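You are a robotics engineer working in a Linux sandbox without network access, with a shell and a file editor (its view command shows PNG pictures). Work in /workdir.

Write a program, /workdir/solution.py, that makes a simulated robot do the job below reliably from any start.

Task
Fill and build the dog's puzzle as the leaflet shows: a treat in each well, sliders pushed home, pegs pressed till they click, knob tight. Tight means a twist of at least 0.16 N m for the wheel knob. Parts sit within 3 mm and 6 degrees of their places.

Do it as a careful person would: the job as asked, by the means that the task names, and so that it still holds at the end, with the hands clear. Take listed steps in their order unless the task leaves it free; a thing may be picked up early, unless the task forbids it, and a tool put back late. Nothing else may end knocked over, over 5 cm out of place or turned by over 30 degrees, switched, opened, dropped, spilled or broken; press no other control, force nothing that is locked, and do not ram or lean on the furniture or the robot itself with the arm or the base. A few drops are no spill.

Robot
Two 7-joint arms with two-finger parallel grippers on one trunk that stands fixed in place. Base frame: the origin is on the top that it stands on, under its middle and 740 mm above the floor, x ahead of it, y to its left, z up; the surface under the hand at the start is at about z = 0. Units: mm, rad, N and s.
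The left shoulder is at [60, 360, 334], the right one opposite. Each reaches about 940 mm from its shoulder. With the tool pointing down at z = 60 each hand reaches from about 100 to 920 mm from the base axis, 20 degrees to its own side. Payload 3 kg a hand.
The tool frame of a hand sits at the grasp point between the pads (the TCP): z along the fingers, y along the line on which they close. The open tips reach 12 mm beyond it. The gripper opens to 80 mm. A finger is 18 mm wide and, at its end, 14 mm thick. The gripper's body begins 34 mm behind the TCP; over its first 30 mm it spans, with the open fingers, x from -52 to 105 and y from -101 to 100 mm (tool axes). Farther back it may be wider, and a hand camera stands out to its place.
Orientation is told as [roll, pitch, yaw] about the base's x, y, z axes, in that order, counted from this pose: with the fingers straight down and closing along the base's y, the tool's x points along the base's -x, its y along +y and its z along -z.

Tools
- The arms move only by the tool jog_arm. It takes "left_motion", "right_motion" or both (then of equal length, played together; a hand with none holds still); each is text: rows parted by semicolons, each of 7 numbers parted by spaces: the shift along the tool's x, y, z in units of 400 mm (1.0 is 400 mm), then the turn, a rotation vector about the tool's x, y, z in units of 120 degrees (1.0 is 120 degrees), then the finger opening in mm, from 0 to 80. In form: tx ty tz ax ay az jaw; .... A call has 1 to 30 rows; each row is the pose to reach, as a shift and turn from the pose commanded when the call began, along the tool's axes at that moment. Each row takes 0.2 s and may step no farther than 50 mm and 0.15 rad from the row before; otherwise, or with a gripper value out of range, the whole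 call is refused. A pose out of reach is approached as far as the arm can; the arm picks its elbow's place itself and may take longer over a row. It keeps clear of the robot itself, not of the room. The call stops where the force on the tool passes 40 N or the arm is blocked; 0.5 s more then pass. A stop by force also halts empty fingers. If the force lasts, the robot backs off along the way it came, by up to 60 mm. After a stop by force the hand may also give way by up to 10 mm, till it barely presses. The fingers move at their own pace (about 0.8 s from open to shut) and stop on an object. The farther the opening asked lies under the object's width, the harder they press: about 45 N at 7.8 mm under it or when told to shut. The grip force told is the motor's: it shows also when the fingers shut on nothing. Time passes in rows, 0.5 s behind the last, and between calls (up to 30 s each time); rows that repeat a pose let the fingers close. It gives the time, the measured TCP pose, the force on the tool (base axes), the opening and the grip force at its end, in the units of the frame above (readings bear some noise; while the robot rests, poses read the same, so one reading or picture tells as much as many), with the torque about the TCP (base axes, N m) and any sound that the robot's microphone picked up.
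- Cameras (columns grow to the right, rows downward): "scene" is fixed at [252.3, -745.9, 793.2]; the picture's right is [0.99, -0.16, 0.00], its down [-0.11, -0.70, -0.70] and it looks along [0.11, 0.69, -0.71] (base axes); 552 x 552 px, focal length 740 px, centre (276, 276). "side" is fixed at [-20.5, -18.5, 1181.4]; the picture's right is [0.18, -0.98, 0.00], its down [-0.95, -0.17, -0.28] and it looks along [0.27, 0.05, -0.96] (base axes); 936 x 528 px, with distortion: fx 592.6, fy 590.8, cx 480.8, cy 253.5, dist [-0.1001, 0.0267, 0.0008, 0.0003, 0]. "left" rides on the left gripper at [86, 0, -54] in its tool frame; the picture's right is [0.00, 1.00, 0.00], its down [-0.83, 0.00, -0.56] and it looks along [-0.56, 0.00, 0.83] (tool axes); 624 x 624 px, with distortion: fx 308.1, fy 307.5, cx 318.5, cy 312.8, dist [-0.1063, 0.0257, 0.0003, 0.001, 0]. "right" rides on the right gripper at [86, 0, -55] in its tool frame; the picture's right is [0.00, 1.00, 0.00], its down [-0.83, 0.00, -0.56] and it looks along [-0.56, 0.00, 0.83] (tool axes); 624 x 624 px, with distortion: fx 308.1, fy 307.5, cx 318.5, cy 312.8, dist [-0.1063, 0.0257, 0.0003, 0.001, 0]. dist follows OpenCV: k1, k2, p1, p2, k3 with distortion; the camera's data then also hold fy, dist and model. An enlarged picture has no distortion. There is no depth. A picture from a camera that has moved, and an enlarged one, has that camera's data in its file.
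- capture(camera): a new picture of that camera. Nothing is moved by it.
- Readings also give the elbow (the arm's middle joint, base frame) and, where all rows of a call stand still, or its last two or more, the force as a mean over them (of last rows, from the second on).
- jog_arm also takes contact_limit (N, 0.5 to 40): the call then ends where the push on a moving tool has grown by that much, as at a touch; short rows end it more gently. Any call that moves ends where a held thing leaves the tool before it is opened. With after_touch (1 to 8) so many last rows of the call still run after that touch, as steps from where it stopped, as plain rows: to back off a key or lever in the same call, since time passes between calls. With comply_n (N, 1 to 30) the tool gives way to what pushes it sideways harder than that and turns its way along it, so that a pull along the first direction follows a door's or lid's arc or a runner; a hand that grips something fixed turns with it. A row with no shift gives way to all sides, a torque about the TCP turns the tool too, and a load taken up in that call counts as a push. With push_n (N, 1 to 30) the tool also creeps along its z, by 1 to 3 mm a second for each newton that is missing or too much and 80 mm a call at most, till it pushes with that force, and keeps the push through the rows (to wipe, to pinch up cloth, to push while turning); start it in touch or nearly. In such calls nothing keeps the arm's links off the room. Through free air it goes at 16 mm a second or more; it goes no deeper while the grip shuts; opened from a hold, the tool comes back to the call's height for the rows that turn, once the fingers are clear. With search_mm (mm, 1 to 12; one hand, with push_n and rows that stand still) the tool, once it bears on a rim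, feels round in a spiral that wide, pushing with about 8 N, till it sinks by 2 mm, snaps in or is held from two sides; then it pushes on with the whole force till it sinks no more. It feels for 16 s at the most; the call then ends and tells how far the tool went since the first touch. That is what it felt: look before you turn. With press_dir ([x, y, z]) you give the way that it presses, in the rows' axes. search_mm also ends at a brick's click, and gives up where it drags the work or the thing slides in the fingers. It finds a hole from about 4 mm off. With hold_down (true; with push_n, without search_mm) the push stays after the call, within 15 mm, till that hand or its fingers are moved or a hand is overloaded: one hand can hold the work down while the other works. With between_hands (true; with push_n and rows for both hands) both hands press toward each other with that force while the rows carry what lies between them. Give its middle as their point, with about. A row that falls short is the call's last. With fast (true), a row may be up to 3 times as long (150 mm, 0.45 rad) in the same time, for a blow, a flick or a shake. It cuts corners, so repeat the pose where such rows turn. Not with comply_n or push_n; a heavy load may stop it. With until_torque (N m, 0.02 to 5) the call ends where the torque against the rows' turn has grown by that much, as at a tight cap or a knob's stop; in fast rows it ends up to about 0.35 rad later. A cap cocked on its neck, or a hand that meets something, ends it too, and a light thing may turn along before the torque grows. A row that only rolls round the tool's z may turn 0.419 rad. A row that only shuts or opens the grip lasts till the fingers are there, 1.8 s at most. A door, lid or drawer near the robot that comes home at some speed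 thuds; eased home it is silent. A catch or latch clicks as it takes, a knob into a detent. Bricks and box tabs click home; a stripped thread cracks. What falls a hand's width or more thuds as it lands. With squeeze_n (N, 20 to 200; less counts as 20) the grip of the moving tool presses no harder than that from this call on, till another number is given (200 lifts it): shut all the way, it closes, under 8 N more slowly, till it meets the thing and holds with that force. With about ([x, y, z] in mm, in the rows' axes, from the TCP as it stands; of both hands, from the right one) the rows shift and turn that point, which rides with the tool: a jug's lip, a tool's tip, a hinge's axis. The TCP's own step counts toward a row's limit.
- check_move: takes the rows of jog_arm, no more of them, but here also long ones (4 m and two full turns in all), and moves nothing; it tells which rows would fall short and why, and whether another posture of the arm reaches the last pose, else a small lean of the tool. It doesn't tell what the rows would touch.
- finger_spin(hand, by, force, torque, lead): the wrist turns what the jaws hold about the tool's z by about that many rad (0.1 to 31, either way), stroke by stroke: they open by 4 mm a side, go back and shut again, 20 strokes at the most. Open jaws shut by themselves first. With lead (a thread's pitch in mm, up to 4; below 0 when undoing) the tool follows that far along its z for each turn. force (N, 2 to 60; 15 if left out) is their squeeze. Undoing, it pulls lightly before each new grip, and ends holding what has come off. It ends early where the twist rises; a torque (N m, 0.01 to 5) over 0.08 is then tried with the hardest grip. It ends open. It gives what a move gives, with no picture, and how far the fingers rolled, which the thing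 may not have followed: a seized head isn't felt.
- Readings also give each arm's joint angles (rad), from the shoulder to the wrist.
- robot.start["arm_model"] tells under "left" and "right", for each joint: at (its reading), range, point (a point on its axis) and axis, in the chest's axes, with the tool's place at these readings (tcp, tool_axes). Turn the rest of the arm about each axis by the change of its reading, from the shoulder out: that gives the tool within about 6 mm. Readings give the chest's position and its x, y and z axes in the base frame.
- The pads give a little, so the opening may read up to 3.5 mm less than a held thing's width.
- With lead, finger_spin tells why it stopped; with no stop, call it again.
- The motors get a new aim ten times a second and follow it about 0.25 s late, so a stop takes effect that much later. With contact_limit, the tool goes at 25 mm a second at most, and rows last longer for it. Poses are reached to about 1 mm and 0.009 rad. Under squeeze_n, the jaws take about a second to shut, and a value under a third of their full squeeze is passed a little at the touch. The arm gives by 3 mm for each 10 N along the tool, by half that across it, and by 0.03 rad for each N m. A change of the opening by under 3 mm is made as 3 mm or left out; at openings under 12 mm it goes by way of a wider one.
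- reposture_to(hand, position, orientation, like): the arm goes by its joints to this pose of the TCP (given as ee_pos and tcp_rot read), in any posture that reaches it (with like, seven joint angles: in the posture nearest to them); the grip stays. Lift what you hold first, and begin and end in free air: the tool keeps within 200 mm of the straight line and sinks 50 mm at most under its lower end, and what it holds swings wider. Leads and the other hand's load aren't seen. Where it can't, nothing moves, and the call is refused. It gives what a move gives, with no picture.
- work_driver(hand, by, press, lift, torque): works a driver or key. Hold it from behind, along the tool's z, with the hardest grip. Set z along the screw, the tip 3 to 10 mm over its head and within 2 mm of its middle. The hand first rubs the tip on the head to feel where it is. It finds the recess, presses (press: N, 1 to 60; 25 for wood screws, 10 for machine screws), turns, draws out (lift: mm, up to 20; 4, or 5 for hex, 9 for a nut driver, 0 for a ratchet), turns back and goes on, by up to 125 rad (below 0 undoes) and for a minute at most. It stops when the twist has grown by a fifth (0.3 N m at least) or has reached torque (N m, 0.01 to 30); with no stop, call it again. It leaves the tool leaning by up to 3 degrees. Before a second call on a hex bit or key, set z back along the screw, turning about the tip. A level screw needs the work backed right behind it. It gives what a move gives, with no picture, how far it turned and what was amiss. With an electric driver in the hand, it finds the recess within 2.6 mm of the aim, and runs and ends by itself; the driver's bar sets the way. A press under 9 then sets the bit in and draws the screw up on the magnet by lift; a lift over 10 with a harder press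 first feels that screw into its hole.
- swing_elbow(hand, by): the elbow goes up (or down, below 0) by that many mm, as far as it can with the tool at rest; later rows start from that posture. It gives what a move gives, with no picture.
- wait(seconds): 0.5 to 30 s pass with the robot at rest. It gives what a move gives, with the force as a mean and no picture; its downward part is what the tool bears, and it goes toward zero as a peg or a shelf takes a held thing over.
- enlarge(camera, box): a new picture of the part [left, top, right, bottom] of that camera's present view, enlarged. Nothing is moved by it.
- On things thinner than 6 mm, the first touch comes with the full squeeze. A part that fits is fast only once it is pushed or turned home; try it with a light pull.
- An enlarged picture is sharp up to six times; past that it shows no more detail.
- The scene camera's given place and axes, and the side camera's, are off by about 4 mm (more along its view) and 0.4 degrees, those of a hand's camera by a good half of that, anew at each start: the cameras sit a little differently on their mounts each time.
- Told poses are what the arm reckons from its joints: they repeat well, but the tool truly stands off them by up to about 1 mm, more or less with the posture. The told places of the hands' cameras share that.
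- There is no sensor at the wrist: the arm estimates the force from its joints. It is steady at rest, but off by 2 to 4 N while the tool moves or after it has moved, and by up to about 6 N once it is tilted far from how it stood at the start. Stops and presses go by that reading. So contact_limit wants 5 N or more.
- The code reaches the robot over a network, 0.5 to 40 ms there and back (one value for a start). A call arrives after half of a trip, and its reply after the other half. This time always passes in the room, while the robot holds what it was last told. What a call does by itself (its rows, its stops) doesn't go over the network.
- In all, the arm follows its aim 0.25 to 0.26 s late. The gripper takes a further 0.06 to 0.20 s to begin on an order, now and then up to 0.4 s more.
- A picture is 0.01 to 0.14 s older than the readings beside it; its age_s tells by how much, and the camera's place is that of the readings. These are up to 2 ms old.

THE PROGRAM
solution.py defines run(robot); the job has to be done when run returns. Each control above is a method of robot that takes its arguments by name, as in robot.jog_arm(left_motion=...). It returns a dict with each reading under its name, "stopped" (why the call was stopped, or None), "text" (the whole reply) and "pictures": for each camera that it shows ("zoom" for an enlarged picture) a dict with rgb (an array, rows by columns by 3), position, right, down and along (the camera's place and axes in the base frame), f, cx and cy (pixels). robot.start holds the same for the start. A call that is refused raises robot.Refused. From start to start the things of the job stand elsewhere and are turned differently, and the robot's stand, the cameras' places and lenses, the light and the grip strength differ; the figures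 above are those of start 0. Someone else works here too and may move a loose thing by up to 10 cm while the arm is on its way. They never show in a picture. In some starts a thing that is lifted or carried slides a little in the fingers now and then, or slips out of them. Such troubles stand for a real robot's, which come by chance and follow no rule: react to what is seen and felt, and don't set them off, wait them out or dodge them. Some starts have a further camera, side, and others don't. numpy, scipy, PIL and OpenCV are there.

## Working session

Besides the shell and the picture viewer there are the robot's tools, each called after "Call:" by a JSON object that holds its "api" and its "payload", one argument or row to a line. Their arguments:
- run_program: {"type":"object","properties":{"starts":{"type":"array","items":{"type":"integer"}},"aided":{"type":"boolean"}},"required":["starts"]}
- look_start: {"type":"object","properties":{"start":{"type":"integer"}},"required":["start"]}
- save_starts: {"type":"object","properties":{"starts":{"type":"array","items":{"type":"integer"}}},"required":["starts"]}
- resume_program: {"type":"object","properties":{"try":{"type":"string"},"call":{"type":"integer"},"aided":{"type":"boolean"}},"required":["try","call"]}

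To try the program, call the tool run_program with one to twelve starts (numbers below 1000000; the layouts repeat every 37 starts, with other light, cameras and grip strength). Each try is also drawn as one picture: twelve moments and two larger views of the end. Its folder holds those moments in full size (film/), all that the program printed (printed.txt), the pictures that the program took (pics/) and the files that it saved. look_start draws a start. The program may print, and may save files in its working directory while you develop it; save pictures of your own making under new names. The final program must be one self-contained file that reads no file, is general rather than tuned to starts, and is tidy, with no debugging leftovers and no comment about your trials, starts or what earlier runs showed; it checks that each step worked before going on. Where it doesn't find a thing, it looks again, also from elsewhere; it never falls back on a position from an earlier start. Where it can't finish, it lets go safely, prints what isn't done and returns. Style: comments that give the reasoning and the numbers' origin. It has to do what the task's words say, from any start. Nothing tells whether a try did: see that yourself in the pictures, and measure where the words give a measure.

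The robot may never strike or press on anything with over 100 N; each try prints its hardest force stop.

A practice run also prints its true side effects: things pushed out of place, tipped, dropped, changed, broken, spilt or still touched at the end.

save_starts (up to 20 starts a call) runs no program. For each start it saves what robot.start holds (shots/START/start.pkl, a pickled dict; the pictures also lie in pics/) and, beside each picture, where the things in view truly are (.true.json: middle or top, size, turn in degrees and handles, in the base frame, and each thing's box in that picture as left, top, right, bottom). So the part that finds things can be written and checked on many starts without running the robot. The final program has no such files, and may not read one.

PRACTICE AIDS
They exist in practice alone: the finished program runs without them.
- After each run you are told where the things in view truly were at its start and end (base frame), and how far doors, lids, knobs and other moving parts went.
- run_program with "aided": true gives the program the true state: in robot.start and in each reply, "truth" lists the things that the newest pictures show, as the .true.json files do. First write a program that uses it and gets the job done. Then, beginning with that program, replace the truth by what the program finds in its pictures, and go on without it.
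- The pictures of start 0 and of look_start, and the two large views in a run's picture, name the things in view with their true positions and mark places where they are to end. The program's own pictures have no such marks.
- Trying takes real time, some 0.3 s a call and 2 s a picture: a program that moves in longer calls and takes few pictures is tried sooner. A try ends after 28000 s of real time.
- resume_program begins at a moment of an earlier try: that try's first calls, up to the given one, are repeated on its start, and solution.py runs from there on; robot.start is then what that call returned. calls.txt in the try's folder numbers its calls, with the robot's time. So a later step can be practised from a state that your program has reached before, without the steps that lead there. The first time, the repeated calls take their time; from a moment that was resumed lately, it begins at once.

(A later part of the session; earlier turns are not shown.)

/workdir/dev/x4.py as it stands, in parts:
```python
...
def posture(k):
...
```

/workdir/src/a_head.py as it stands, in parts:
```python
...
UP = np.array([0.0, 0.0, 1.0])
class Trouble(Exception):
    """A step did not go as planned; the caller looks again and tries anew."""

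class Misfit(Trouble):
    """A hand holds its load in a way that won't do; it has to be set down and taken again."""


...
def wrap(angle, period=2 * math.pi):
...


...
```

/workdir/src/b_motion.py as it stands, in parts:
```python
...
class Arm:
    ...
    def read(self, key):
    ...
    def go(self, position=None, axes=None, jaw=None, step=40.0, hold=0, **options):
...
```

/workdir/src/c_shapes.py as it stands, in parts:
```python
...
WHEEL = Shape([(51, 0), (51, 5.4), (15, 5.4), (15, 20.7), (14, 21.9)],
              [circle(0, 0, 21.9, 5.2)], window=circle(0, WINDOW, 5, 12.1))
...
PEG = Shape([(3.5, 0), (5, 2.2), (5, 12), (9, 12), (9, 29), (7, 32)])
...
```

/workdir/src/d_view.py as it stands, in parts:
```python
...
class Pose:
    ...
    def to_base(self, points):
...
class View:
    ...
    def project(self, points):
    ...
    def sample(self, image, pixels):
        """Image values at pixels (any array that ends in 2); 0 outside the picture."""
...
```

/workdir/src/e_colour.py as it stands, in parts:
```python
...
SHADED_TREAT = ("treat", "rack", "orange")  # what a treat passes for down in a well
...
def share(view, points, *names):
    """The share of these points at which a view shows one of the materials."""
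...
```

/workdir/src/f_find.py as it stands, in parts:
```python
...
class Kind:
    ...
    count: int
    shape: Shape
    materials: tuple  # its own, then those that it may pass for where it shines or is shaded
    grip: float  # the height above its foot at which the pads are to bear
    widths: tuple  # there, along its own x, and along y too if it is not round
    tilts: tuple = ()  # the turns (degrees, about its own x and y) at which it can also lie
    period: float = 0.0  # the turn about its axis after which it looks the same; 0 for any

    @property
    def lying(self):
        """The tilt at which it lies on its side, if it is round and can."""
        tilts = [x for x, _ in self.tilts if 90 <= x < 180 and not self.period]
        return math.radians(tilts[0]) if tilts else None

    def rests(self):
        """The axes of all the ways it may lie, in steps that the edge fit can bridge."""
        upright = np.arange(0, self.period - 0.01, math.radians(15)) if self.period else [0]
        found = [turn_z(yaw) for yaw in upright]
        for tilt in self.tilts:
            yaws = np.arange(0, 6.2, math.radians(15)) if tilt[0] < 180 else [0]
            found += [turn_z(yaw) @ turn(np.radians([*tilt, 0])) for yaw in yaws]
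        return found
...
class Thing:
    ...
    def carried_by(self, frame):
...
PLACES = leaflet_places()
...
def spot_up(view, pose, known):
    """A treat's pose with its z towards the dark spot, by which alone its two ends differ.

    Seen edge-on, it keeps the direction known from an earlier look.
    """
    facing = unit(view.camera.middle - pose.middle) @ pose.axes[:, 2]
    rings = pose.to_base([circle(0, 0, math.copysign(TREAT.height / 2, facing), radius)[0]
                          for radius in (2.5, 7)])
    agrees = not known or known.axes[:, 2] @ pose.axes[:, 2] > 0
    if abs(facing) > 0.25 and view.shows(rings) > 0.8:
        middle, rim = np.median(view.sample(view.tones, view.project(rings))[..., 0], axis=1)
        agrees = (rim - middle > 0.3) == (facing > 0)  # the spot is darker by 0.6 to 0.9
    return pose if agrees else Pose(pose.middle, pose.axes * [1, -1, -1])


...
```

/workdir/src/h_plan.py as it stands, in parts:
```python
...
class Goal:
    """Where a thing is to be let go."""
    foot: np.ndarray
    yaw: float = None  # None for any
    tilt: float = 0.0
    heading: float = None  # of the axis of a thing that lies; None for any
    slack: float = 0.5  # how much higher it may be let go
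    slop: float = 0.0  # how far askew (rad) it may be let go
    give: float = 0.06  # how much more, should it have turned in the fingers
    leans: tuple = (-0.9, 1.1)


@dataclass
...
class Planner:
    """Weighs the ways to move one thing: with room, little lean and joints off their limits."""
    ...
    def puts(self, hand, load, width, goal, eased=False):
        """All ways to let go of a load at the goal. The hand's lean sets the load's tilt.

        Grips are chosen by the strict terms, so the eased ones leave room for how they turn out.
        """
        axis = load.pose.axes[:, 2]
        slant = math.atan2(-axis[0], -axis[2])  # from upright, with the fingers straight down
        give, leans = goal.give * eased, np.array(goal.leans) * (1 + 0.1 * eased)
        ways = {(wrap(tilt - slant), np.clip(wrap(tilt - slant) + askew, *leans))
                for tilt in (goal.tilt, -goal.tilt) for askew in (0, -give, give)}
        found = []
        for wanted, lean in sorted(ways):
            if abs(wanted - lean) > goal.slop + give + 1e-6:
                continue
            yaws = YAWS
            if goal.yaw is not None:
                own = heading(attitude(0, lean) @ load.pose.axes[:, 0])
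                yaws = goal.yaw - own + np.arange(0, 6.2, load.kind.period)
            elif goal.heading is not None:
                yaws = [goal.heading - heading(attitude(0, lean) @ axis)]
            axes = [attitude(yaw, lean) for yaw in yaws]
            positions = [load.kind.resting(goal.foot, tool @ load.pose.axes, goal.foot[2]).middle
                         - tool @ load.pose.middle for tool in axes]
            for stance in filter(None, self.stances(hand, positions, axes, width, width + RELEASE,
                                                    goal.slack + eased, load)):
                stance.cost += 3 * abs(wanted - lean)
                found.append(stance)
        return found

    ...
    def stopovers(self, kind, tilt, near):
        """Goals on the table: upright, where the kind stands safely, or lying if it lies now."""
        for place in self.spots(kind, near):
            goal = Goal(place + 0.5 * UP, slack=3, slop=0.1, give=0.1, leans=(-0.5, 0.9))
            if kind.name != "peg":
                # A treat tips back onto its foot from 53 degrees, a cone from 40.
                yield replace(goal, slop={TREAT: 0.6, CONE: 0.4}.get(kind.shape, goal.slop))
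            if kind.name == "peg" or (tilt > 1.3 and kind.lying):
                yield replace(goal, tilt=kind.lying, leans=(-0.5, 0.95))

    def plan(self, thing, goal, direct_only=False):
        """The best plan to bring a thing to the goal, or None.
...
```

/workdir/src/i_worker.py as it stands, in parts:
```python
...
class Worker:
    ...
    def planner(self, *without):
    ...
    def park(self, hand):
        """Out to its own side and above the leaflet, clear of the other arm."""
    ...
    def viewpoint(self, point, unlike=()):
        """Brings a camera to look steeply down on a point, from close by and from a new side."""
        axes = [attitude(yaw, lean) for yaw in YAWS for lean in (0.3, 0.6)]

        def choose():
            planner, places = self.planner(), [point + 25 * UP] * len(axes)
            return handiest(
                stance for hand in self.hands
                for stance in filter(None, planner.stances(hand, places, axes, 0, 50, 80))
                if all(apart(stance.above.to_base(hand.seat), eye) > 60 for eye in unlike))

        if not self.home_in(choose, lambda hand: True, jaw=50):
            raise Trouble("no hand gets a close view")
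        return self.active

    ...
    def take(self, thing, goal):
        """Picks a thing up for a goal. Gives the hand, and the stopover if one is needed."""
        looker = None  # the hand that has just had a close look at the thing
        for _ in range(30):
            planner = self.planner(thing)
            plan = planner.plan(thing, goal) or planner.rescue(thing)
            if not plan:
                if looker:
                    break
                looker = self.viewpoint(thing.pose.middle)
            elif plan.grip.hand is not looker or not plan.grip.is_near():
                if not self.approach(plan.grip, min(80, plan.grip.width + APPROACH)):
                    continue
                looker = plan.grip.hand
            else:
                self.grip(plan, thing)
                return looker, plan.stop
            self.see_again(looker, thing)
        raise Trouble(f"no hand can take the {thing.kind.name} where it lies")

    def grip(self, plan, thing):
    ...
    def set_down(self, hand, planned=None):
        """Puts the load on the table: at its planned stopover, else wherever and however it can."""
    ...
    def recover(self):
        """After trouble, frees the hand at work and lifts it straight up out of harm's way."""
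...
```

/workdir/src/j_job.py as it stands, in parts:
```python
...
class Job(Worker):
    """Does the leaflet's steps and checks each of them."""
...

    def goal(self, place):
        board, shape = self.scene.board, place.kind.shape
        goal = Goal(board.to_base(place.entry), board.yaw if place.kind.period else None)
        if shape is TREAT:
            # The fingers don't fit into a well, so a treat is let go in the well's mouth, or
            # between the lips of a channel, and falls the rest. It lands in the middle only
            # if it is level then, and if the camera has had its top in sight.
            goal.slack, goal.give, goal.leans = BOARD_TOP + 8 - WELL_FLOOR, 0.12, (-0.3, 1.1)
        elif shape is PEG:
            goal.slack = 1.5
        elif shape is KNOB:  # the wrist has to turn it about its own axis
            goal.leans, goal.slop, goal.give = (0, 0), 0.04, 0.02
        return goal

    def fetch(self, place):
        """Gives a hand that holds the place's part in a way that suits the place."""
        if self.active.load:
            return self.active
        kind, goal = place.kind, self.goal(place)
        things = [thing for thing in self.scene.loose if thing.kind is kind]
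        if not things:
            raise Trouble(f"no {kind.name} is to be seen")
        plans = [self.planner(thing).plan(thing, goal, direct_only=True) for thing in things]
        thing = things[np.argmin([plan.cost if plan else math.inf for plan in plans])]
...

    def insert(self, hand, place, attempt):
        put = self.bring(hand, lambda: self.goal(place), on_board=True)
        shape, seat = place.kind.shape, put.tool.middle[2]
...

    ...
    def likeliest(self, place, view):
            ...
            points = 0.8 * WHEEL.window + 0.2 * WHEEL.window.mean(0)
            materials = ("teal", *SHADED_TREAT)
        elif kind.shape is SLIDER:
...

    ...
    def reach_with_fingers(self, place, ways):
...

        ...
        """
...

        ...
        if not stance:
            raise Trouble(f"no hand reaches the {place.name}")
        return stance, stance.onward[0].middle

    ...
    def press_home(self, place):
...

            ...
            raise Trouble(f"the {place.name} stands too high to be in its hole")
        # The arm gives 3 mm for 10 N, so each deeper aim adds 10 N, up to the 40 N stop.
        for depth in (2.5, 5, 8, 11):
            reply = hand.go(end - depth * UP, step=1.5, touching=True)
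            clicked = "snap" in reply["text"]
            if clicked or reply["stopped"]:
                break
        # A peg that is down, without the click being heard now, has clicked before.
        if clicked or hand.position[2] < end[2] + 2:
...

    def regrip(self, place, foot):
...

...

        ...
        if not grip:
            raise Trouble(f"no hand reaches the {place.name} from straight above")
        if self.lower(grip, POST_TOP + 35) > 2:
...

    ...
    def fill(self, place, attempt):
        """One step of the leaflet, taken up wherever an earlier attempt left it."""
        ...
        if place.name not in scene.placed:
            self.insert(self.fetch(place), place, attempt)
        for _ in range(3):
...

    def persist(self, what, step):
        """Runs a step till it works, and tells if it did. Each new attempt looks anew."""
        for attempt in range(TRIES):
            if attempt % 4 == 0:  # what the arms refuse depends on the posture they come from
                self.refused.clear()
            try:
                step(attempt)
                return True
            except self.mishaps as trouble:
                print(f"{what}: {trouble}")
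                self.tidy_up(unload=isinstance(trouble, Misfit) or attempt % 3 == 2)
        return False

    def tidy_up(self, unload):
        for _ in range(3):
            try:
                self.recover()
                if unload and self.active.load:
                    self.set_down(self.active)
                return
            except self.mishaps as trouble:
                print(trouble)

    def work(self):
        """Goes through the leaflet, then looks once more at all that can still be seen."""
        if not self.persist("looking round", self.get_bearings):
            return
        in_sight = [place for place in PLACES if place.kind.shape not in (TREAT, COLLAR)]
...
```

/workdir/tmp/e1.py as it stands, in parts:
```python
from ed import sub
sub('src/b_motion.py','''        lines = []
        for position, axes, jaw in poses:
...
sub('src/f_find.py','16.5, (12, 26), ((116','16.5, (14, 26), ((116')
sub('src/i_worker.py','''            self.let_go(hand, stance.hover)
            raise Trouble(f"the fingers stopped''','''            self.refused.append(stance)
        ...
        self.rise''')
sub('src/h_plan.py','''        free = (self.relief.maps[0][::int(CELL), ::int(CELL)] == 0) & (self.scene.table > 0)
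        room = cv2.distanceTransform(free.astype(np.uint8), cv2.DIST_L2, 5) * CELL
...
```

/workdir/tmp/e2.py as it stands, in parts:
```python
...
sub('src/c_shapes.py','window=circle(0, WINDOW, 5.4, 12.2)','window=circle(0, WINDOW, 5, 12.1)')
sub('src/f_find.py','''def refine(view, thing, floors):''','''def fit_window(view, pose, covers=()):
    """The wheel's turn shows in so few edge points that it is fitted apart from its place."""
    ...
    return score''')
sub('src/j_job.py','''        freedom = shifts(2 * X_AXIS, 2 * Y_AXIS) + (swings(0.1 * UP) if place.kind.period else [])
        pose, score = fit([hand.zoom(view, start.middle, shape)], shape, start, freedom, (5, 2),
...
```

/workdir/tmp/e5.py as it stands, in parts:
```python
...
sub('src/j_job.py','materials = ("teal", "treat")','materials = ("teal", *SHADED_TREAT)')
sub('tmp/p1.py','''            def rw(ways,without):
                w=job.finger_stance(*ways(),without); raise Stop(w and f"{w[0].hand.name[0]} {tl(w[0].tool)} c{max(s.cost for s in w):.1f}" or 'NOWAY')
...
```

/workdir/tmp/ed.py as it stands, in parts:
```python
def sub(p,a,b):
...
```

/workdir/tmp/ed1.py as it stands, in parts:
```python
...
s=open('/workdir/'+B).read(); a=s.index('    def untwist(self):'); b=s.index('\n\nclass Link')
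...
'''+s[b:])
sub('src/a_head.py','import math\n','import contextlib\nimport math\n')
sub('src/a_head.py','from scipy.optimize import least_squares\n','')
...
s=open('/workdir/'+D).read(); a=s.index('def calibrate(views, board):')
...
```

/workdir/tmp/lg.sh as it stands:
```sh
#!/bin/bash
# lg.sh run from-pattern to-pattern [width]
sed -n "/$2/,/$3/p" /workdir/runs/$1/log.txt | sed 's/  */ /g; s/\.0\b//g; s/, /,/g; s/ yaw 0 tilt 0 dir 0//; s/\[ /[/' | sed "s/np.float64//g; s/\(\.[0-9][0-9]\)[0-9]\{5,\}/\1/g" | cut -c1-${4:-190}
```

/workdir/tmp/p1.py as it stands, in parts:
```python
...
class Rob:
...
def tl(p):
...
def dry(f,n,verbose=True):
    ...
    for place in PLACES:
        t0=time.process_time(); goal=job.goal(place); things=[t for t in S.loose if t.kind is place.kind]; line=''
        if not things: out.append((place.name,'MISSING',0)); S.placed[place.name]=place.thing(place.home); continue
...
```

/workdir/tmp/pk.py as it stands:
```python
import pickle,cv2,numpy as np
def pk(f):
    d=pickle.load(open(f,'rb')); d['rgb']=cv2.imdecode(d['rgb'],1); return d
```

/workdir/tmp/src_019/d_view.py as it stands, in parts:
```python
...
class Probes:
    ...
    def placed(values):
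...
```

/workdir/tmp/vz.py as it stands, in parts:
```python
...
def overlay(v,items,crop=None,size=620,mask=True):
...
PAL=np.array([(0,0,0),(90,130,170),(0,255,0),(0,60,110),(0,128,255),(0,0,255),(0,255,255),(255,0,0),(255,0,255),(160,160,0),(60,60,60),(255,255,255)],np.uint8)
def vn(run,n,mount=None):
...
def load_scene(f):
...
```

```bash
cd /workdir; tmp/lg.sh 026_start4 '==== second slider attempt 0' '==== first peg attempt 0' 200 | grep -v -E 'board \[| check ' | head -42; tmp/lg.sh 026_start4 '==== first peg attempt 0' '==== red cone attempt 0' 250 | grep -E 'call|inspect' | sed 's/{.*}//'; grep -E 'locate.*slider' runs/026_start4/log.txt | head -3 | sed 's/  */ /g'
```

```text
[423.3] ==== second slider attempt 0 call 256
[423.3] plan slider [151.6,-247.8,13.2] yaw 163.8 tilt 0 dir 0 -> ((3.26),'left',None) 0.0s
[423.3] approach left [152,-246.3,24.4] yaw -106 lean -15 hover 84.42 cost 2.87 REFUSED q [0.3,0.1,0.3,2.6,-0.1,0.4,0.7]
[423.3] plan slider [151.6,-247.8,13.2] yaw 163.8 tilt 0 dir 0 -> None 0.0s
[423.3] approach left [155.9,-245.3,15] yaw -150 lean -0 hover 135 cost 4.05 REFUSED q [0.3,0.1,0.3,2.6,-0.1,0.4,0.7]
[423.3] plan slider [151.6,-247.8,13.2] yaw 163.8 tilt 0 dir 0 -> None 0.0s
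[423.3] approach left [154.1,-243.4,15] yaw -120 lean -0 hover 89 cost 6.36 REFUSED q [0.3,0.1,0.3,2.6,-0.1,0.4,0.7]
[423.3] plan slider [151.6,-247.8,13.2] yaw 163.8 tilt 0 dir 0 -> None 0.0s
[423.3] approach left [151.6,-247.8,43.4] yaw -0 lean 34 hover 103.39 cost 2.81 REFUSED q [0.3,0.1,0.3,2.6,-0.1,0.4,0.7]
[423.3] approach left [151.6,-247.8,43.4] yaw 30 lean 34 hover 135 cost 3.19 REFUSED q [0.3,0.1,0.3,2.6,-0.1,0.4,0.7]
[423.3] approach left [151.6,-247.8,43.4] yaw 60 lean 34 hover 135 cost 3.97 REFUSED q [0.3,0.1,0.3,2.6,-0.1,0.4,0.7]
[423.3] approach left [151.6,-247.8,43.4] yaw 90 lean 34 hover 103.39 cost 5.17 REFUSED q [0.3,0.1,0.3,2.6,-0.1,0.4,0.7]
second slider: no hand gets a close view
[426.9] ==== second slider attempt 1 call 257
[426.9] plan slider [151.6,-247.8,13.2] yaw 163.8 tilt 0 dir 0 -> None 0.0s
second slider: no hand gets a close view
[426.9] ==== second slider attempt 2 call 257
[426.9] plan slider [151.6,-247.8,13.2] yaw 163.8 tilt 0 dir 0 -> None 0.0s
second slider: no hand gets a close view
[426.9] ==== second slider attempt 3 call 257
[426.9] plan slider [151.6,-247.8,13.2] yaw 163.8 tilt 0 dir 0 -> None 0.0s
second slider: no hand gets a close view
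[426.9] ==== second slider attempt 4 call 257
[426.9] plan slider [151.6,-247.8,13.2] yaw 163.8 tilt 0 dir 0 -> ((3.25),'left',None) 0.0s
[429.7] approach left [152,-246.3,24.4] yaw -106 lean -15 hover 84.42 cost 2.86 ok q [0.8,0.6,0.6,2.1,-0.6,0.3,-0.1]
[429.7] locate v103 slider [151.6,-247.8,13.2] -> [153.1,-249.3,13.2] yaw 163 tilt 0 dir 0 0.71 0.9 [([153,-249,14],-17,0)] 0.3s
[429.7] plan slider [153.1,-249.3,13.2] yaw 163 tilt 0 dir 0 -> ((3),'left',None) 0.0s
[432.9] lower left err [0.5,0.2,-0.1] F [-0.1,-1.8,-0.3]
[434.8] grip slider gap 13.2 load [1,-0,11.3] 
[436.1] call swing_elbow left {'by': 19.95} at [153.7,-247.4,94.5] F [0.8,-1,-0.9] q3 0.38
[438.3] approach left [341,-147.2,55.4] yaw 0 lean -15 hover 115.4 cost 0.26 ok q [1.5,0.4,-0.4,2.2,-0.2,0.4,1.3]
[438.3] load v105 [0.9,-0.3,11.1] change [-0.2,-0.3,-0.2] [-0,0,-0] score [0.75,0.75,0.75] base [344.3,-148.6,105] yaw -90 tilt 0 dir -122 [([344,-148,105],90,0)]
[440.8] lower left err [-0.2,-0.6,0.3] F [0.8,-0.4,3.4]
[444.1] approach left [342.6,-147.1,79.2] yaw 45 lean 17 hover 139.19 cost 0.3 ok q [1.2,0.4,-0.2,2.1,0.6,0.6,1.3]
[444.1] inspect v106 second slider -> [118.5,-45.7,44.2] yaw -0.5 tilt 0 dir 0 0.69 [118.5,-45.7,44.2] yaw -0.5 tilt 0 dir 0 [([117.7,-45.8,45],179.6,0)]
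[445.6] approach left [315.1,-147.5,57.5] yaw 0 lean -0 hover 117.5 cost 0 ok q [1.3,0.4,-0.2,2.1,0.1,0.6,1]
[448.3] lower left err [0.2,0,-0.5] F [-0.9,0.6,1.8]
[456.6] inspect v109 second slider -> [118.7,63.1,44.2] yaw 0.2 tilt 0 dir 0 0.65 [118.7,63.1,44.2] yaw 0.2 tilt 0 dir 0 [([117.1,62.9,45],179.8,0)]
[456.6] ==== first peg attempt 0 call 285
[651.3] ==== second slider attempt 0 call 464
[652.9] approach left [450.5,-145.2,79.2] yaw -75 lean 17 hover 139.19 cost 0.3 ok q [0.6,0.7,0.4,1.6,-0.4,1.2,-0.1]
[652.9] inspect v171 second slider -> [119,64,44.2] yaw 0.2 tilt 0 dir 0 0.7 [119,64,44.2] yaw 0.2 tilt 0 dir 0 [([117.9,62.6,45],179.6,0)]
[456.6] ==== first peg attempt 0 call 285
[470.3] call swing_elbow right  at [415.8,-375,86.5] F [-1.7,-1.1,1] q3 -1.93
[473.2] call reposture_to right  at [536.9,-342.4,315] F [-1.7,0.5,-0.2] q3 -2.13
[474.6] call reposture_to right  at [621.6,-299,455.1] F [-2.1,-0.3,0.8] q3 -2.13
[475.8] call reposture_to right  at [660.4,-254.1,610.7] F [-1,0.3,-0.3] q3 -2.14
[477.1] call reposture_to right  at [652.1,-215.2,770] F [-2.1,0.6,1] q3 -2.14
[478.4] call reposture_to right  at [699.7,-197.8,690.1] F [-2.1,-0.6,2.2] q3 -1.77
[479.9] call reposture_to right  at [737.8,-193.9,609.8] F [-1.8,-0.4,1.1] q3 -1.35
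[481] call reposture_to right  at [762.9,-198.8,540] F [-0.3,0,0.4] q3 -1.11
[482.5] call reposture_to right  at [777.7,-206.4,489.9] F [0.2,-1.4,2] q3 -0.65
[483.8] call reposture_to right  at [784.3,-212.6,464.1] F [-3.2,-0.2,0.9] q3 -0.31
[485.1] call reposture_to right  at [783,-217.3,467] F [-12.2,4.7,0.8] q3 -0
[486.3] call reposture_to right  at [771.7,-228.5,441.2] F [-0.4,0.2,2.2] q3 0.01
[487.6] call reposture_to right  at [760.2,-244.8,417.9] F [-1.9,0,1.6] q3 -0.05
[488.9] call reposture_to right  at [749.2,-265.8,396.2] F [-2.1,-0.5,1.1] q3 0
[490.1] call reposture_to right  at [739.5,-292.8,379.4] F [-1.6,0.5,1.1] q3 -0
[491.4] call reposture_to right  at [731.7,-323.2,368.3] F [-1,0.9,0.6] q3 -0.01
[492.7] call reposture_to right  at [725.6,-356.5,362.2] F [-2.1,0.2,2.3] q3 -0.01
[506.8] call jog_arm right  the right tool went since the first touch: [-1.3,-0.4,-4.3] | stopped in row 2 (right hand): it sank and bears again,or is held from two sides; the commande
[508.7] inspect v115 first peg -> [-115.8,-8,41] yaw -0 tilt 0 dir 0 0.82 [-115.8,-8,41] yaw -0 tilt 0 dir 0 []
[516.5] call jog_arm right  at [379.3,90.4,67.6] F [-3,-0.2,15] q3 0.41
[517.5] call jog_arm right  at [379.4,90.7,66.8] F [-3.4,-0.9,19.3] q3 0.41
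[518.4] call jog_arm right  heard: snap at [379.2,90.7,63.4] F [-4.7,-1.1,21] q3 0.41
[519.6] inspect v118 first peg -> [-118,-8.1,35] yaw -0 tilt 0 dir 0 0.85 [-118,-8.1,35] yaw -0 tilt 0 dir 0 []
[519.6] ==== second peg attempt 0 call 331
[524.3] call swing_elbow left  at [319.6,688.3,350.2] F [0.8,-0.8,1.1] q3 -0.38
[568.2] call jog_arm left  stopped in row 4 (left hand): the force on the tool changed by as much as was asked; the commanded pose now lies on the row's line,as far along as the tool got at [378.1,-152.4,57.4] F [2.6,-1,3.9] q3 0.
[570.1] inspect v136 second peg -> [118,-7.3,41] yaw -0 tilt 0 dir 0 0.57 [118,-7.3,41] yaw -0 tilt 0 dir 0 []
[578.1] call jog_arm left  at [379.8,-148,68.2] F [-0.4,2.4,17.2] q3 0.51
[579] call jog_arm left  at [380,-148.4,67.5] F [-0.7,2.1,21.6] q3 0.51
[580] call jog_arm left  heard: snap at [379.5,-147.8,63.3] F [-1.9,1.6,19] q3 0.51
[581.1] inspect v139 second peg -> [118,-7.6,35] yaw -0 tilt 0 dir 0 0.9 [118,-7.6,35] yaw -0 tilt 0 dir 0 []
[581.1] ==== red cone attempt 0 call 391
[652.9] ==== first peg attempt 0 call 467
[654.6] inspect v173 first peg -> [-117.7,-7.8,35] 0.88 [-117.7,-7.8,35] yaw 0 tilt 0 dir 0 []
[654.6] ==== second peg attempt 0 call 470
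[656.2] inspect v175 second peg -> [118.6,-7.2,35] yaw -0 tilt 0 dir 0 0.82 [118.6,-7.2,35] yaw -0 tilt 0 dir 0 []
[656.2] ==== red cone attempt 0 call 473
[ 10.0] locate v5 slider [156.0, -243.0, 13.2] -> [151.6, -247.8, 13.2] yaw 163.8 tilt 0 dir 0 0.64 0.96 [([153.0, -249.0, 14.0], -17.0, 0)] 0.2s
[ 10.0] locate v6 slider [288.0, -351.0, 13.2] -> [285.8, -358.0, 13.2] yaw 104.0 tilt 0 dir 0 0.72 0.94 [([288.0, -359.0, 14.0], 104.0, 0)] 0.2s
[ 398.2] locate v94 slider [285.8, -358.0, 13.2] -> [287.6, -359.9, 13.2] yaw 103.7 tilt 0 dir 0 0.68 0.98 [([288.0, -359.0, 14.0], 104.0, 0)] 0.2s
```

```bash
cd /workdir; tmp/lg.sh 026_start20 '==== first peg attempt 0' '==== second peg attempt 0' 250 | grep -v -E 'board \[| check ' | sed 's/{.*}//; s/(\(right\|left\) hand): the force.*one at/ at/' | sed -n '1,200p' | tail -42 | cut -c1-170;  echo; grep -E 'inspect.*wheel' runs/026_start3/log.txt | sed 's/  */ /g'
```

```text
[557.1] grip peg gap 16.5 load [-9.9,0,14.1] 
[557.9] call swing_elbow right  at [407.2,110,85.9] F [-0.8,1.7,2.6] q3 0.31
[560.3] approach right [297.2,-84.8,56.4] yaw 90 lean 62 hover 116.36 cost 1.08 ok q [0.3,0.6,0.8,2.1,-0.7,1.8,0]
[560.3] load v125 [-10,-0.1,14] change [-0,-0.1,-0.1] [-0,0,-0] score [0.91,0.92,0.92] base [296.4,-92.1,102.7] yaw 0.1 tilt 0 dir -0 []
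[563.2] call jog_arm right  stopped in row 4 (right hand): the force on the tool changed by as much as was asked; the commanded pose now lies on the row's line,as far alo
[563.2] lower right err [-0,-0.3,1.1] F [-0.9,-0.5,-3.2]
[566.2] inspect v126 first peg -> [-117.3,-8.5,41] yaw -0 tilt 0 dir 0 0.73 [-117.3,-8.5,41] yaw -0 tilt 0 dir 0 []
[567.7] call swing_elbow right  at [296.5,-84.5,116.8] F [2.1,-0.8,1.5] q3 0.43
[574.9] approach left [296.5,-93,71] yaw -0 lean -0 hover 131 cost 0 ok q [0.7,0.3,0.4,2.4,-0.2,0.6,1.2]
[577.2] lower left err [-0,0.3,0.1] F [-1.4,2.4,-1.9]
[579.2] call jog_arm left  at [297.8,-93.6,69.2] F [-1.5,7.3,17.3] q3 0.31
[580.1] call jog_arm left  at [298,-93.6,68.3] F [-3.4,8.7,22.2] q3 0.3
[581] call jog_arm left  at [298,-93.6,68.2] F [-3.1,10.6,27.7] q3 0.3
[581.9] call jog_arm left  at [298,-93.7,68.1] F [-5.3,10.7,34.7] q3 0.3
[583.1] inspect v129 first peg -> [-116.9,-8.8,41] yaw -0 tilt 0 dir 0 0.7 [-116.9,-8.8,41] yaw -0 tilt 0 dir 0 []
[584.3] approach left [296.5,-92.2,71] yaw 30 lean -0 hover 131 cost 0 ok q [0.8,0.2,0.3,2.4,-0.1,0.6,1.7]
[586.6] lower left err [0.6,0,0.1] F [0.2,2.5,-0.8]
[588.5] call jog_arm left  at [297.2,-92.8,68] F [-2.5,7.1,16.4] q3 0.25
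[589.5] call jog_arm left  at [297.7,-93.2,67.7] F [-2.9,9.8,23.5] q3 0.25
[590.4] call jog_arm left  at [297.7,-93.2,67.6] F [-2.9,10.6,28.6] q3 0.25
[591.3] call jog_arm left  at [297.7,-93.1,67.2] F [-5.1,10.9,35.1] q3 0.24
[592.4] inspect v132 first peg -> [-116.7,-9.4,41] yaw -0 tilt 0 dir 0 0.75 [-116.7,-9.4,41] yaw -0 tilt 0 dir 0 []
[594] approach left [296.3,-92,71] yaw -30 lean -0 hover 131 cost 0 ok q [0.6,0.3,0.5,2.4,-0.2,0.6,0.7]
[596.4] lower left err [0.1,0.1,-0.4] F [-1.2,1.2,-1.1]
[598.3] call jog_arm left  at [297.3,-93.3,67.5] F [-1.9,6.3,16.5] q3 0.36
[599.2] call jog_arm left  at [297.4,-93.4,67.4] F [-2.6,8.7,21.8] q3 0.36
[600.1] call jog_arm left  at [297.7,-93.6,67.3] F [-4.2,10.8,29.4] q3 0.36
[601.2] call jog_arm left  stopped in row 2  at [297.7,-94.1,67.2] F [-1.5,4,5.5] q3 0.36
first peg: the first peg is not home yet
[603.1] ==== first peg attempt 1 call 378
[603.1] inspect v135 first peg -> [-116.6,-8.9,41] yaw -0 tilt 0 dir 0 0.59 [-116.6,-8.9,41] yaw -0 tilt 0 dir 0 []
[604.3] approach left [296.8,-92.7,71] yaw -60 lean -0 hover 131 cost 0 ok q [0.6,0.3,0.5,2.4,-0.2,0.6,0.2]
[606.7] lower left err [-0.1,-0.1,-0.1] F [-0.2,3.1,-0.2]
[608.6] call jog_arm left  at [296.8,-92.9,67] F [-2.7,8.6,15.9] q3 0.41
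[609.5] call jog_arm left  at [297.4,-93.2,66.5] F [-3.5,10.9,22.9] q3 0.41
[610.6] call jog_arm left  heard: snap | stopped in row 2  at [296.8,-92.5,64.5] F [-0.3,1.8,-0.1] q3 0.4
[611.7] inspect v138 first peg -> [-116.3,-7.4,35] yaw -0 tilt 0 dir 0 0.81 [-116.3,-7.4,35] yaw -0 tilt 0 dir 0 []
[611.7] ==== second peg attempt 0 call 390
[751.6] ==== first peg attempt 0 call 514
[753.4] approach left [296.7,-92.1,72] yaw 165 lean 17 hover 132 cost 0.3 ok q [0.4,0.3,0.7,2.4,-1,0.5,-1.5]
[753.4] inspect v185 first peg -> [-116.7,-7.8,35] yaw -0 tilt 0 dir 0 0.78 [-116.7,-7.8,35] yaw -0 tilt 0 dir 0 []
[753.4] ==== second peg attempt 0 call 517

[ 190.2] inspect v74 wheel -> [0.1, 39.7, 41.9] yaw -0.2 tilt 0 dir 0 0.78 [0.1, 39.7, 41.9] yaw -0.2 tilt 0 dir 0 [([0.3, 39.9, 42.0], -0.5, 0)]
[ 623.2] inspect v158 wheel -> None 0.73 [0.0, 0.0, 0.0] yaw 0.0 tilt 0 dir 0 [([-0.4, 40.3, 42.0], -0.7, 0)]
[ 624.7] inspect v159 wheel -> None 0.78 [0.0, 0.0, 0.0] yaw 0.0 tilt 0 dir 0 [([-0.2, 39.5, 42.0], -0.7, 0)]
```

```bash
cd /workdir/tmp; cat > m11.py <<'E'
exec(open('/workdir/tmp/vz.py').read())
run='026_start3'
S=load_scene(f'/workdir/runs/{run}/scene_knob.pkl')
ims=[]
for n in (158,159):
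    v=vn(run,n); p=S.placed['wheel'].pose.carried_by(S.board)
    ims.append(overlay(v,[(WHEEL,p)],1.4,450))
    pts=p.to_base(0.8*WHEEL.window+0.2*WHEEL.window.mean(0)); print(share(v,pts,'teal',*SHADED_TREAT), v.sample(v.labels,v.project(pts)))
    v.rgb=PAL[v.labels][...,::-1]; ims.append(overlay(v,[(WHEEL,p)],1.4,450))
cv2.imwrite('o.png',np.hstack(ims))
E
python m11.py; cat ../src/e_colour.py
```

```text
0.010131836 [10 10 10 10 10 10 10 10 10 10 10 10 10 10  9 10 10 10 10 10 10 10 10 10
 10 10 10 10 10 10 10 10]
0.11407471 [10 10 10 10 10 10 10 10 10 10 10 10 10 10  3  3  3 10 10 10 10 10 10 10
 10 10 10 10 10 10 10 10]
# ---------------------------------------------------------------------------------------------
# Colours
# ---------------------------------------------------------------------------------------------

# Each material from light to shade: log brightness, red less green, blue less green, all
# counted from the table's wood, which takes out a camera's exposure and colour cast.
MATERIALS = {
    "wood": [(0.35, -0.11, 0.08), (-0.2, 0.04, -0.04), (-1.4, 0.14, -0.03)],
    "treat": [(0.0, 0.17, -0.03), (-0.9, 0.38, -0.16), (-1.5, 0.55, 0.12)],
    "rack": [(-0.45, 0.15, 0.08), (-1.4, 0.27, 0.05)],
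    "orange": [(0.15, 0.2, -0.2), (-0.6, 0.55, -0.6), (-1.5, 0.9, -0.3)],
    "red": [(-0.3, 0.7, 0.3), (-1.5, 1.35, 0.2)],
    "yellow": [(0.4, -0.16, -0.5), (-0.3, 0.02, -1.05), (-1.1, 0.2, -0.9)],
    "blue": [(-0.2, -0.5, 0.85), (-0.9, -0.7, 1.0), (-1.5, -0.45, 0.8)],
    "purple": [(-0.1, 0.05, 0.85), (-0.6, 0.28, 1.2), (-1.3, 0.4, 1.1)],
    "teal": [(0.1, -0.6, 0.38), (-0.4, -1.2, 0.38), (-1.4, -1.1, 0.38), (-2.0, -0.6, 0.38)],
    "black": [(-0.9, -0.18, 0.35), (-2.4, -0.22, 0.37)],
    "pale": [(0.75, -0.26, 0.39), (-0.4, -0.18, 0.32), (0.4, -0.2, 0.26), (-0.2, -0.13, 0.17)],
}
SHADED_TREAT = ("treat", "rack", "orange")  # what a treat passes for down in a well
TONE_STEP = np.array([0.1, 0.02, 0.03])  # about the scatter of one material's tones
TONE_LOW, TONE_HIGH = np.array([-3.0, -1.5, -1.4]), np.array([1.0, 1.6, 1.5])


def material_table():
    """The nearest material (from 1 up) for each cell of tones."""
    seeds = np.zeros(((TONE_HIGH - TONE_LOW) / TONE_STEP + 1).astype(int), np.uint8)
    for number, path in enumerate(MATERIALS.values(), 1):
        for a, b in zip(path, path[1:]):
            cells = np.rint((np.linspace(a, b, 50) - TONE_LOW) / TONE_STEP).astype(int)
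            seeds[tuple(cells.T)] = number
    nearest = ndimage.distance_transform_edt(seeds == 0, return_distances=False,
                                             return_indices=True)
    return seeds[tuple(nearest)]


MATERIAL_TABLE = material_table()


def wood_tone(view):
    """The median tone of the table top."""
    pixels = np.mgrid[0:view.free.shape[1]:6, 0:view.free.shape[0]:6].reshape(2, -1).T
    tones = view.tones[pixels[:, 1], pixels[:, 0]] / [1, 2, 1]
    x, y, _ = view.on_level(pixels, 0).T
    wood = ((0 < x) & (x < 750) & (abs(y) < 600) & (view.free[pixels[:, 1], pixels[:, 0]] > 0)
            & (abs(tones[:, 1] - 0.28) < 0.18) & (tones[:, 2] < -0.25))  # as any camera shows it
    if wood.mean() < 0.1:
        raise Trouble("too little of the table is seen")
    return np.median(tones[wood], axis=0)


def label_materials(view, wood):
    """Each pixel's material; 0 where the hand is in the way."""
    tones = np.clip(view.tones / [1, 2, 1] - wood, TONE_LOW, TONE_HIGH - TONE_STEP)
    cells = np.rint((tones - TONE_LOW) / TONE_STEP).astype(np.int16)
    return MATERIAL_TABLE[cells[..., 0], cells[..., 1], cells[..., 2]] * view.free


def made_of(labels, *names):
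    numbers = [list(MATERIALS).index(name) + 1 for name in names]
    return np.isin(labels, numbers).astype(np.uint8)


def share(view, points, *names):
    """The share of these points at which a view shows one of the materials."""
    matches = made_of(view.labels, *names).astype(np.float32)
    return view.sample(matches, view.project(points)).mean(-1)
```

View /workdir/tmp/o.png

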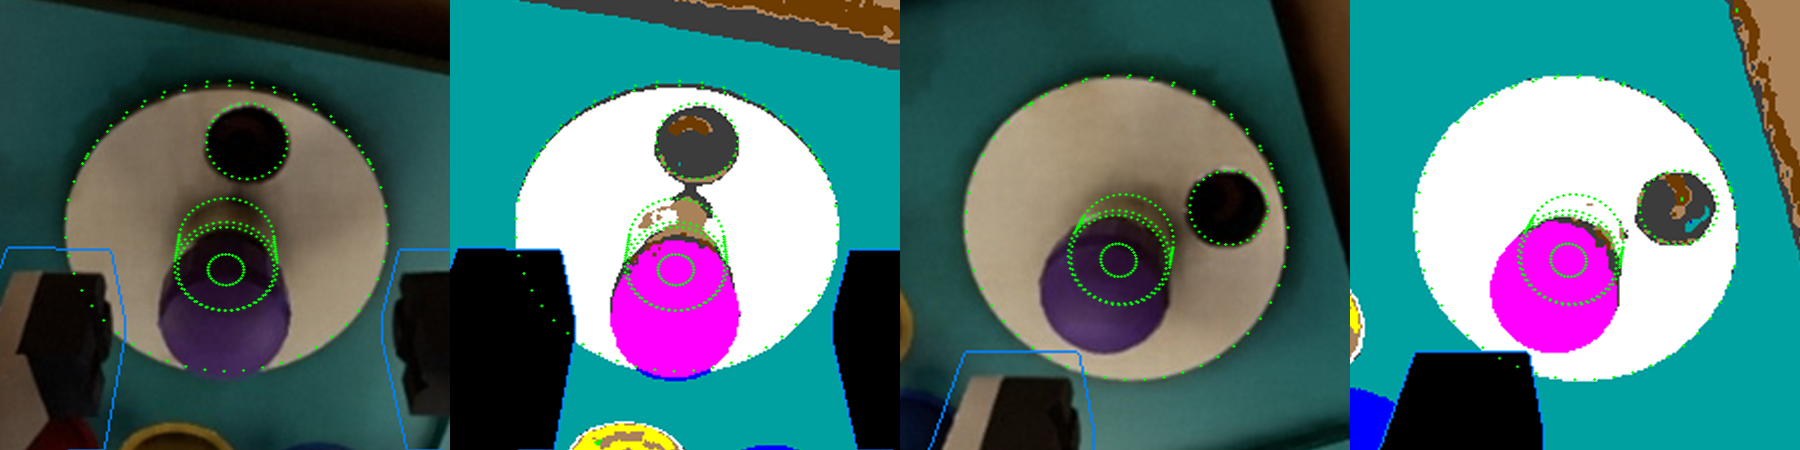

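```bash
cd /workdir/tmp; cat > e3.py <<'E'
from ed import sub
sub('src/j_job.py','materials = ("teal", *SHADED_TREAT)','materials = ("teal", "black", *SHADED_TREAT)')
sub('src/f_find.py','if abs(facing) > 0.25 and view','if abs(facing) > (0.25 if known else 0.1) and view')
sub('src/h_plan.py','''                yield replace(goal, tilt=kind.lying, leans=(-0.5, 0.95))''','''                yield replace(goal, tilt=kind.lying, slop=0.25, leans=(-0.5, 0.95))''')
sub('src/h_plan.py','''    leans: tuple = (-0.9, 1.1)
''','''    leans: tuple = (-0.9, 1.1)
    either_end: bool = False  # whether it may also stand on its head
''')
sub('src/h_plan.py','''        ways = {(wrap(tilt - slant), np.clip(wrap(tilt - slant) + askew, *leans))
                for tilt in (goal.tilt, -goal.tilt) for askew in (0, -give, give)}
''','''        tilts = (0, math.pi) if goal.either_end else (goal.tilt, -goal.tilt)
        ways = {(wrap(tilt - slant), np.clip(wrap(tilt - slant) + askew, *leans))
                for tilt in tilts for askew in (0, -give, give)}
''')
sub('src/j_job.py','''    def goal(self, place):''','''    def goal(self, place, attempt):''')
sub('src/j_job.py','''0.12, (-0.3, 1.1)
''','''0.12, (-0.3, 1.1)
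            goal.either_end = attempt > 2  # better on its head than not in the well at all
''')
sub('src/j_job.py','def fetch(self, place):','def fetch(self, place, attempt):')
sub('src/j_job.py','kind, goal = place.kind, self.goal(place)','kind, goal = place.kind, self.goal(place, attempt)')
sub('src/j_job.py','lambda: self.goal(place), on_board','lambda: self.goal(place, attempt), on_board')
sub('src/j_job.py','self.insert(self.fetch(place), place','self.insert(self.fetch(place, attempt), place')
sub('src/a_head.py','''class Misfit(Trouble):''','''class Impasse(Trouble):
    """No stance is left that an arm reaches from its present posture."""


class Misfit(Trouble):''')
sub('src/i_worker.py','raise Trouble("no hand gets a close view")','raise Impasse("no hand gets a close view")')
sub('src/i_worker.py','raise Trouble(f"no hand can take','raise Impasse(f"no hand can take')
sub('src/j_job.py','raise Trouble(f"no hand reaches the {place.name}")','raise Impasse(f"no hand reaches the {place.name}")')
sub('src/j_job.py','raise Trouble(f"no hand reaches the {place.name} from','raise Impasse(f"no hand reaches the {place.name} from')
sub('src/j_job.py','''            if attempt % 4 == 0:  # what the arms refuse depends on the posture they come from
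                self.refused.clear()
            try:
                step(attempt)
                return True
            except self.mishaps as trouble:
                print(f"{what}: {trouble}")
                self.tidy_up(unload=isinstance(trouble, Misfit) or attempt % 3 == 2)
        return False

    def tidy_up(self, unload):
        for _ in range(3):
            try:
                self.recover()
                if unload and self.active.load:
                    self.set_down(self.active)
                return
''','''            if attempt % 4 == 0:  # what the arms refuse depends on the posture they come from
                self.refused.clear()
            try:
                step(attempt)
                return True
            except Impasse as trouble:
                print(f"{what}: {trouble}")
                self.refused.clear()
                self.tidy_up(unload=False, park=attempt % 2 == 1)
            except self.mishaps as trouble:
                print(f"{what}: {trouble}")
                self.tidy_up(unload=isinstance(trouble, Misfit) or attempt % 3 == 2)
        return False

    def tidy_up(self, unload, park=False):
        for _ in range(3):
            try:
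                self.recover()
                if unload and self.active.load:
                    self.set_down(self.active)
                if park:
                    self.park(self.active)
                return
''')
sub('src/j_job.py','''        # The arm gives 3 mm for 10 N, so each deeper aim adds 10 N, up to the 40 N stop.
        for depth in (2.5, 5, 8, 11):
            reply = hand.go(end - depth * UP, step=1.5, touching=True)
            clicked = "snap" in reply["text"]
            if clicked or reply["stopped"]:
                break
''','''        # The arm gives under the push, so each deeper aim adds about 6 N, up to the 40 N stop.
        # It also slips aside, which cocks the peg: the aim yields to that, at 1.5 mm for 10 N.
        aim, idle = end.copy(), hand.force
        for _ in range(8):
            reply = hand.go(aim, step=1.5, touching=True)
            clicked = "snap" in reply["text"]
            if clicked or reply["stopped"]:
                break
            aim = aim + np.clip(0.15 * (hand.force - idle), -1, 1) * [1, 1, 0] - 2.5 * UP
''')
sub('src/b_motion.py','''    @property
    def joints(self):''','''    @property
    def force(self):
        return np.array(self.read("contact_force"), float)

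    @property
    def joints(self):''')
sub('tmp/p1.py','job.goal(place)','job.goal(place,0)')
E
python e3.py; cd ..; cat > dev/t_peg.py <<'E'

def MAIN(robot):
    job=Job(robot); job.persist("look",job.get_bearings)
    only=[None]; st=Planner.stances
    def stances(s,hand,positions,*a,**k):
        return [None]*len(positions) if only[0] and hand is not only[0] else st(s,hand,positions,*a,**k)
    Planner.stances=stances
    ph=Job.press_home
    def press(s,place):
        only[0]=s.hands[0] if s.scene.board.to_base(place.home)[1]<0 else s.hands[1]
        try: ph(s,place)
        except Impasse:
            only[0]=None; ph(s,place)
        finally: only[0]=None
    Job.press_home=press
    for place in PLACES:
        if place.kind.shape is PEG: job.persist(place.name,lambda a: job.fill(place,a))
E
dev/build.sh dev/wrap.py dev/t_peg.py; cd tmp; cat > m10.py <<'E'
from p1 import *
job=Job(Rob(1)); S=job.scene=load_scene('/workdir/runs/026_start1/scene_treat_8.pkl')
thing=[t for t in S.loose if t.kind.name=='treat'][0]
for a in (0,3):
    p=job.planner(thing).plan(thing,job.goal(PLACES[7],a)); print(p and (p.cost,tl(p.grip.tool),p.stop))
E
python m10.py
```

```text
(np.float64(2.2540884704304243), 'z21 y30 l55', Goal(foot=array([495. , 234. ,   0.5]), yaw=None, tilt=1.5707963267948966, heading=-2.094395102393196, slack=3, slop=0.25, give=0.1, leans=(-0.5, 0.95), either_end=False))
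(np.float64(2.0949966547418115), 'z17 y-15 l-0', None)
```

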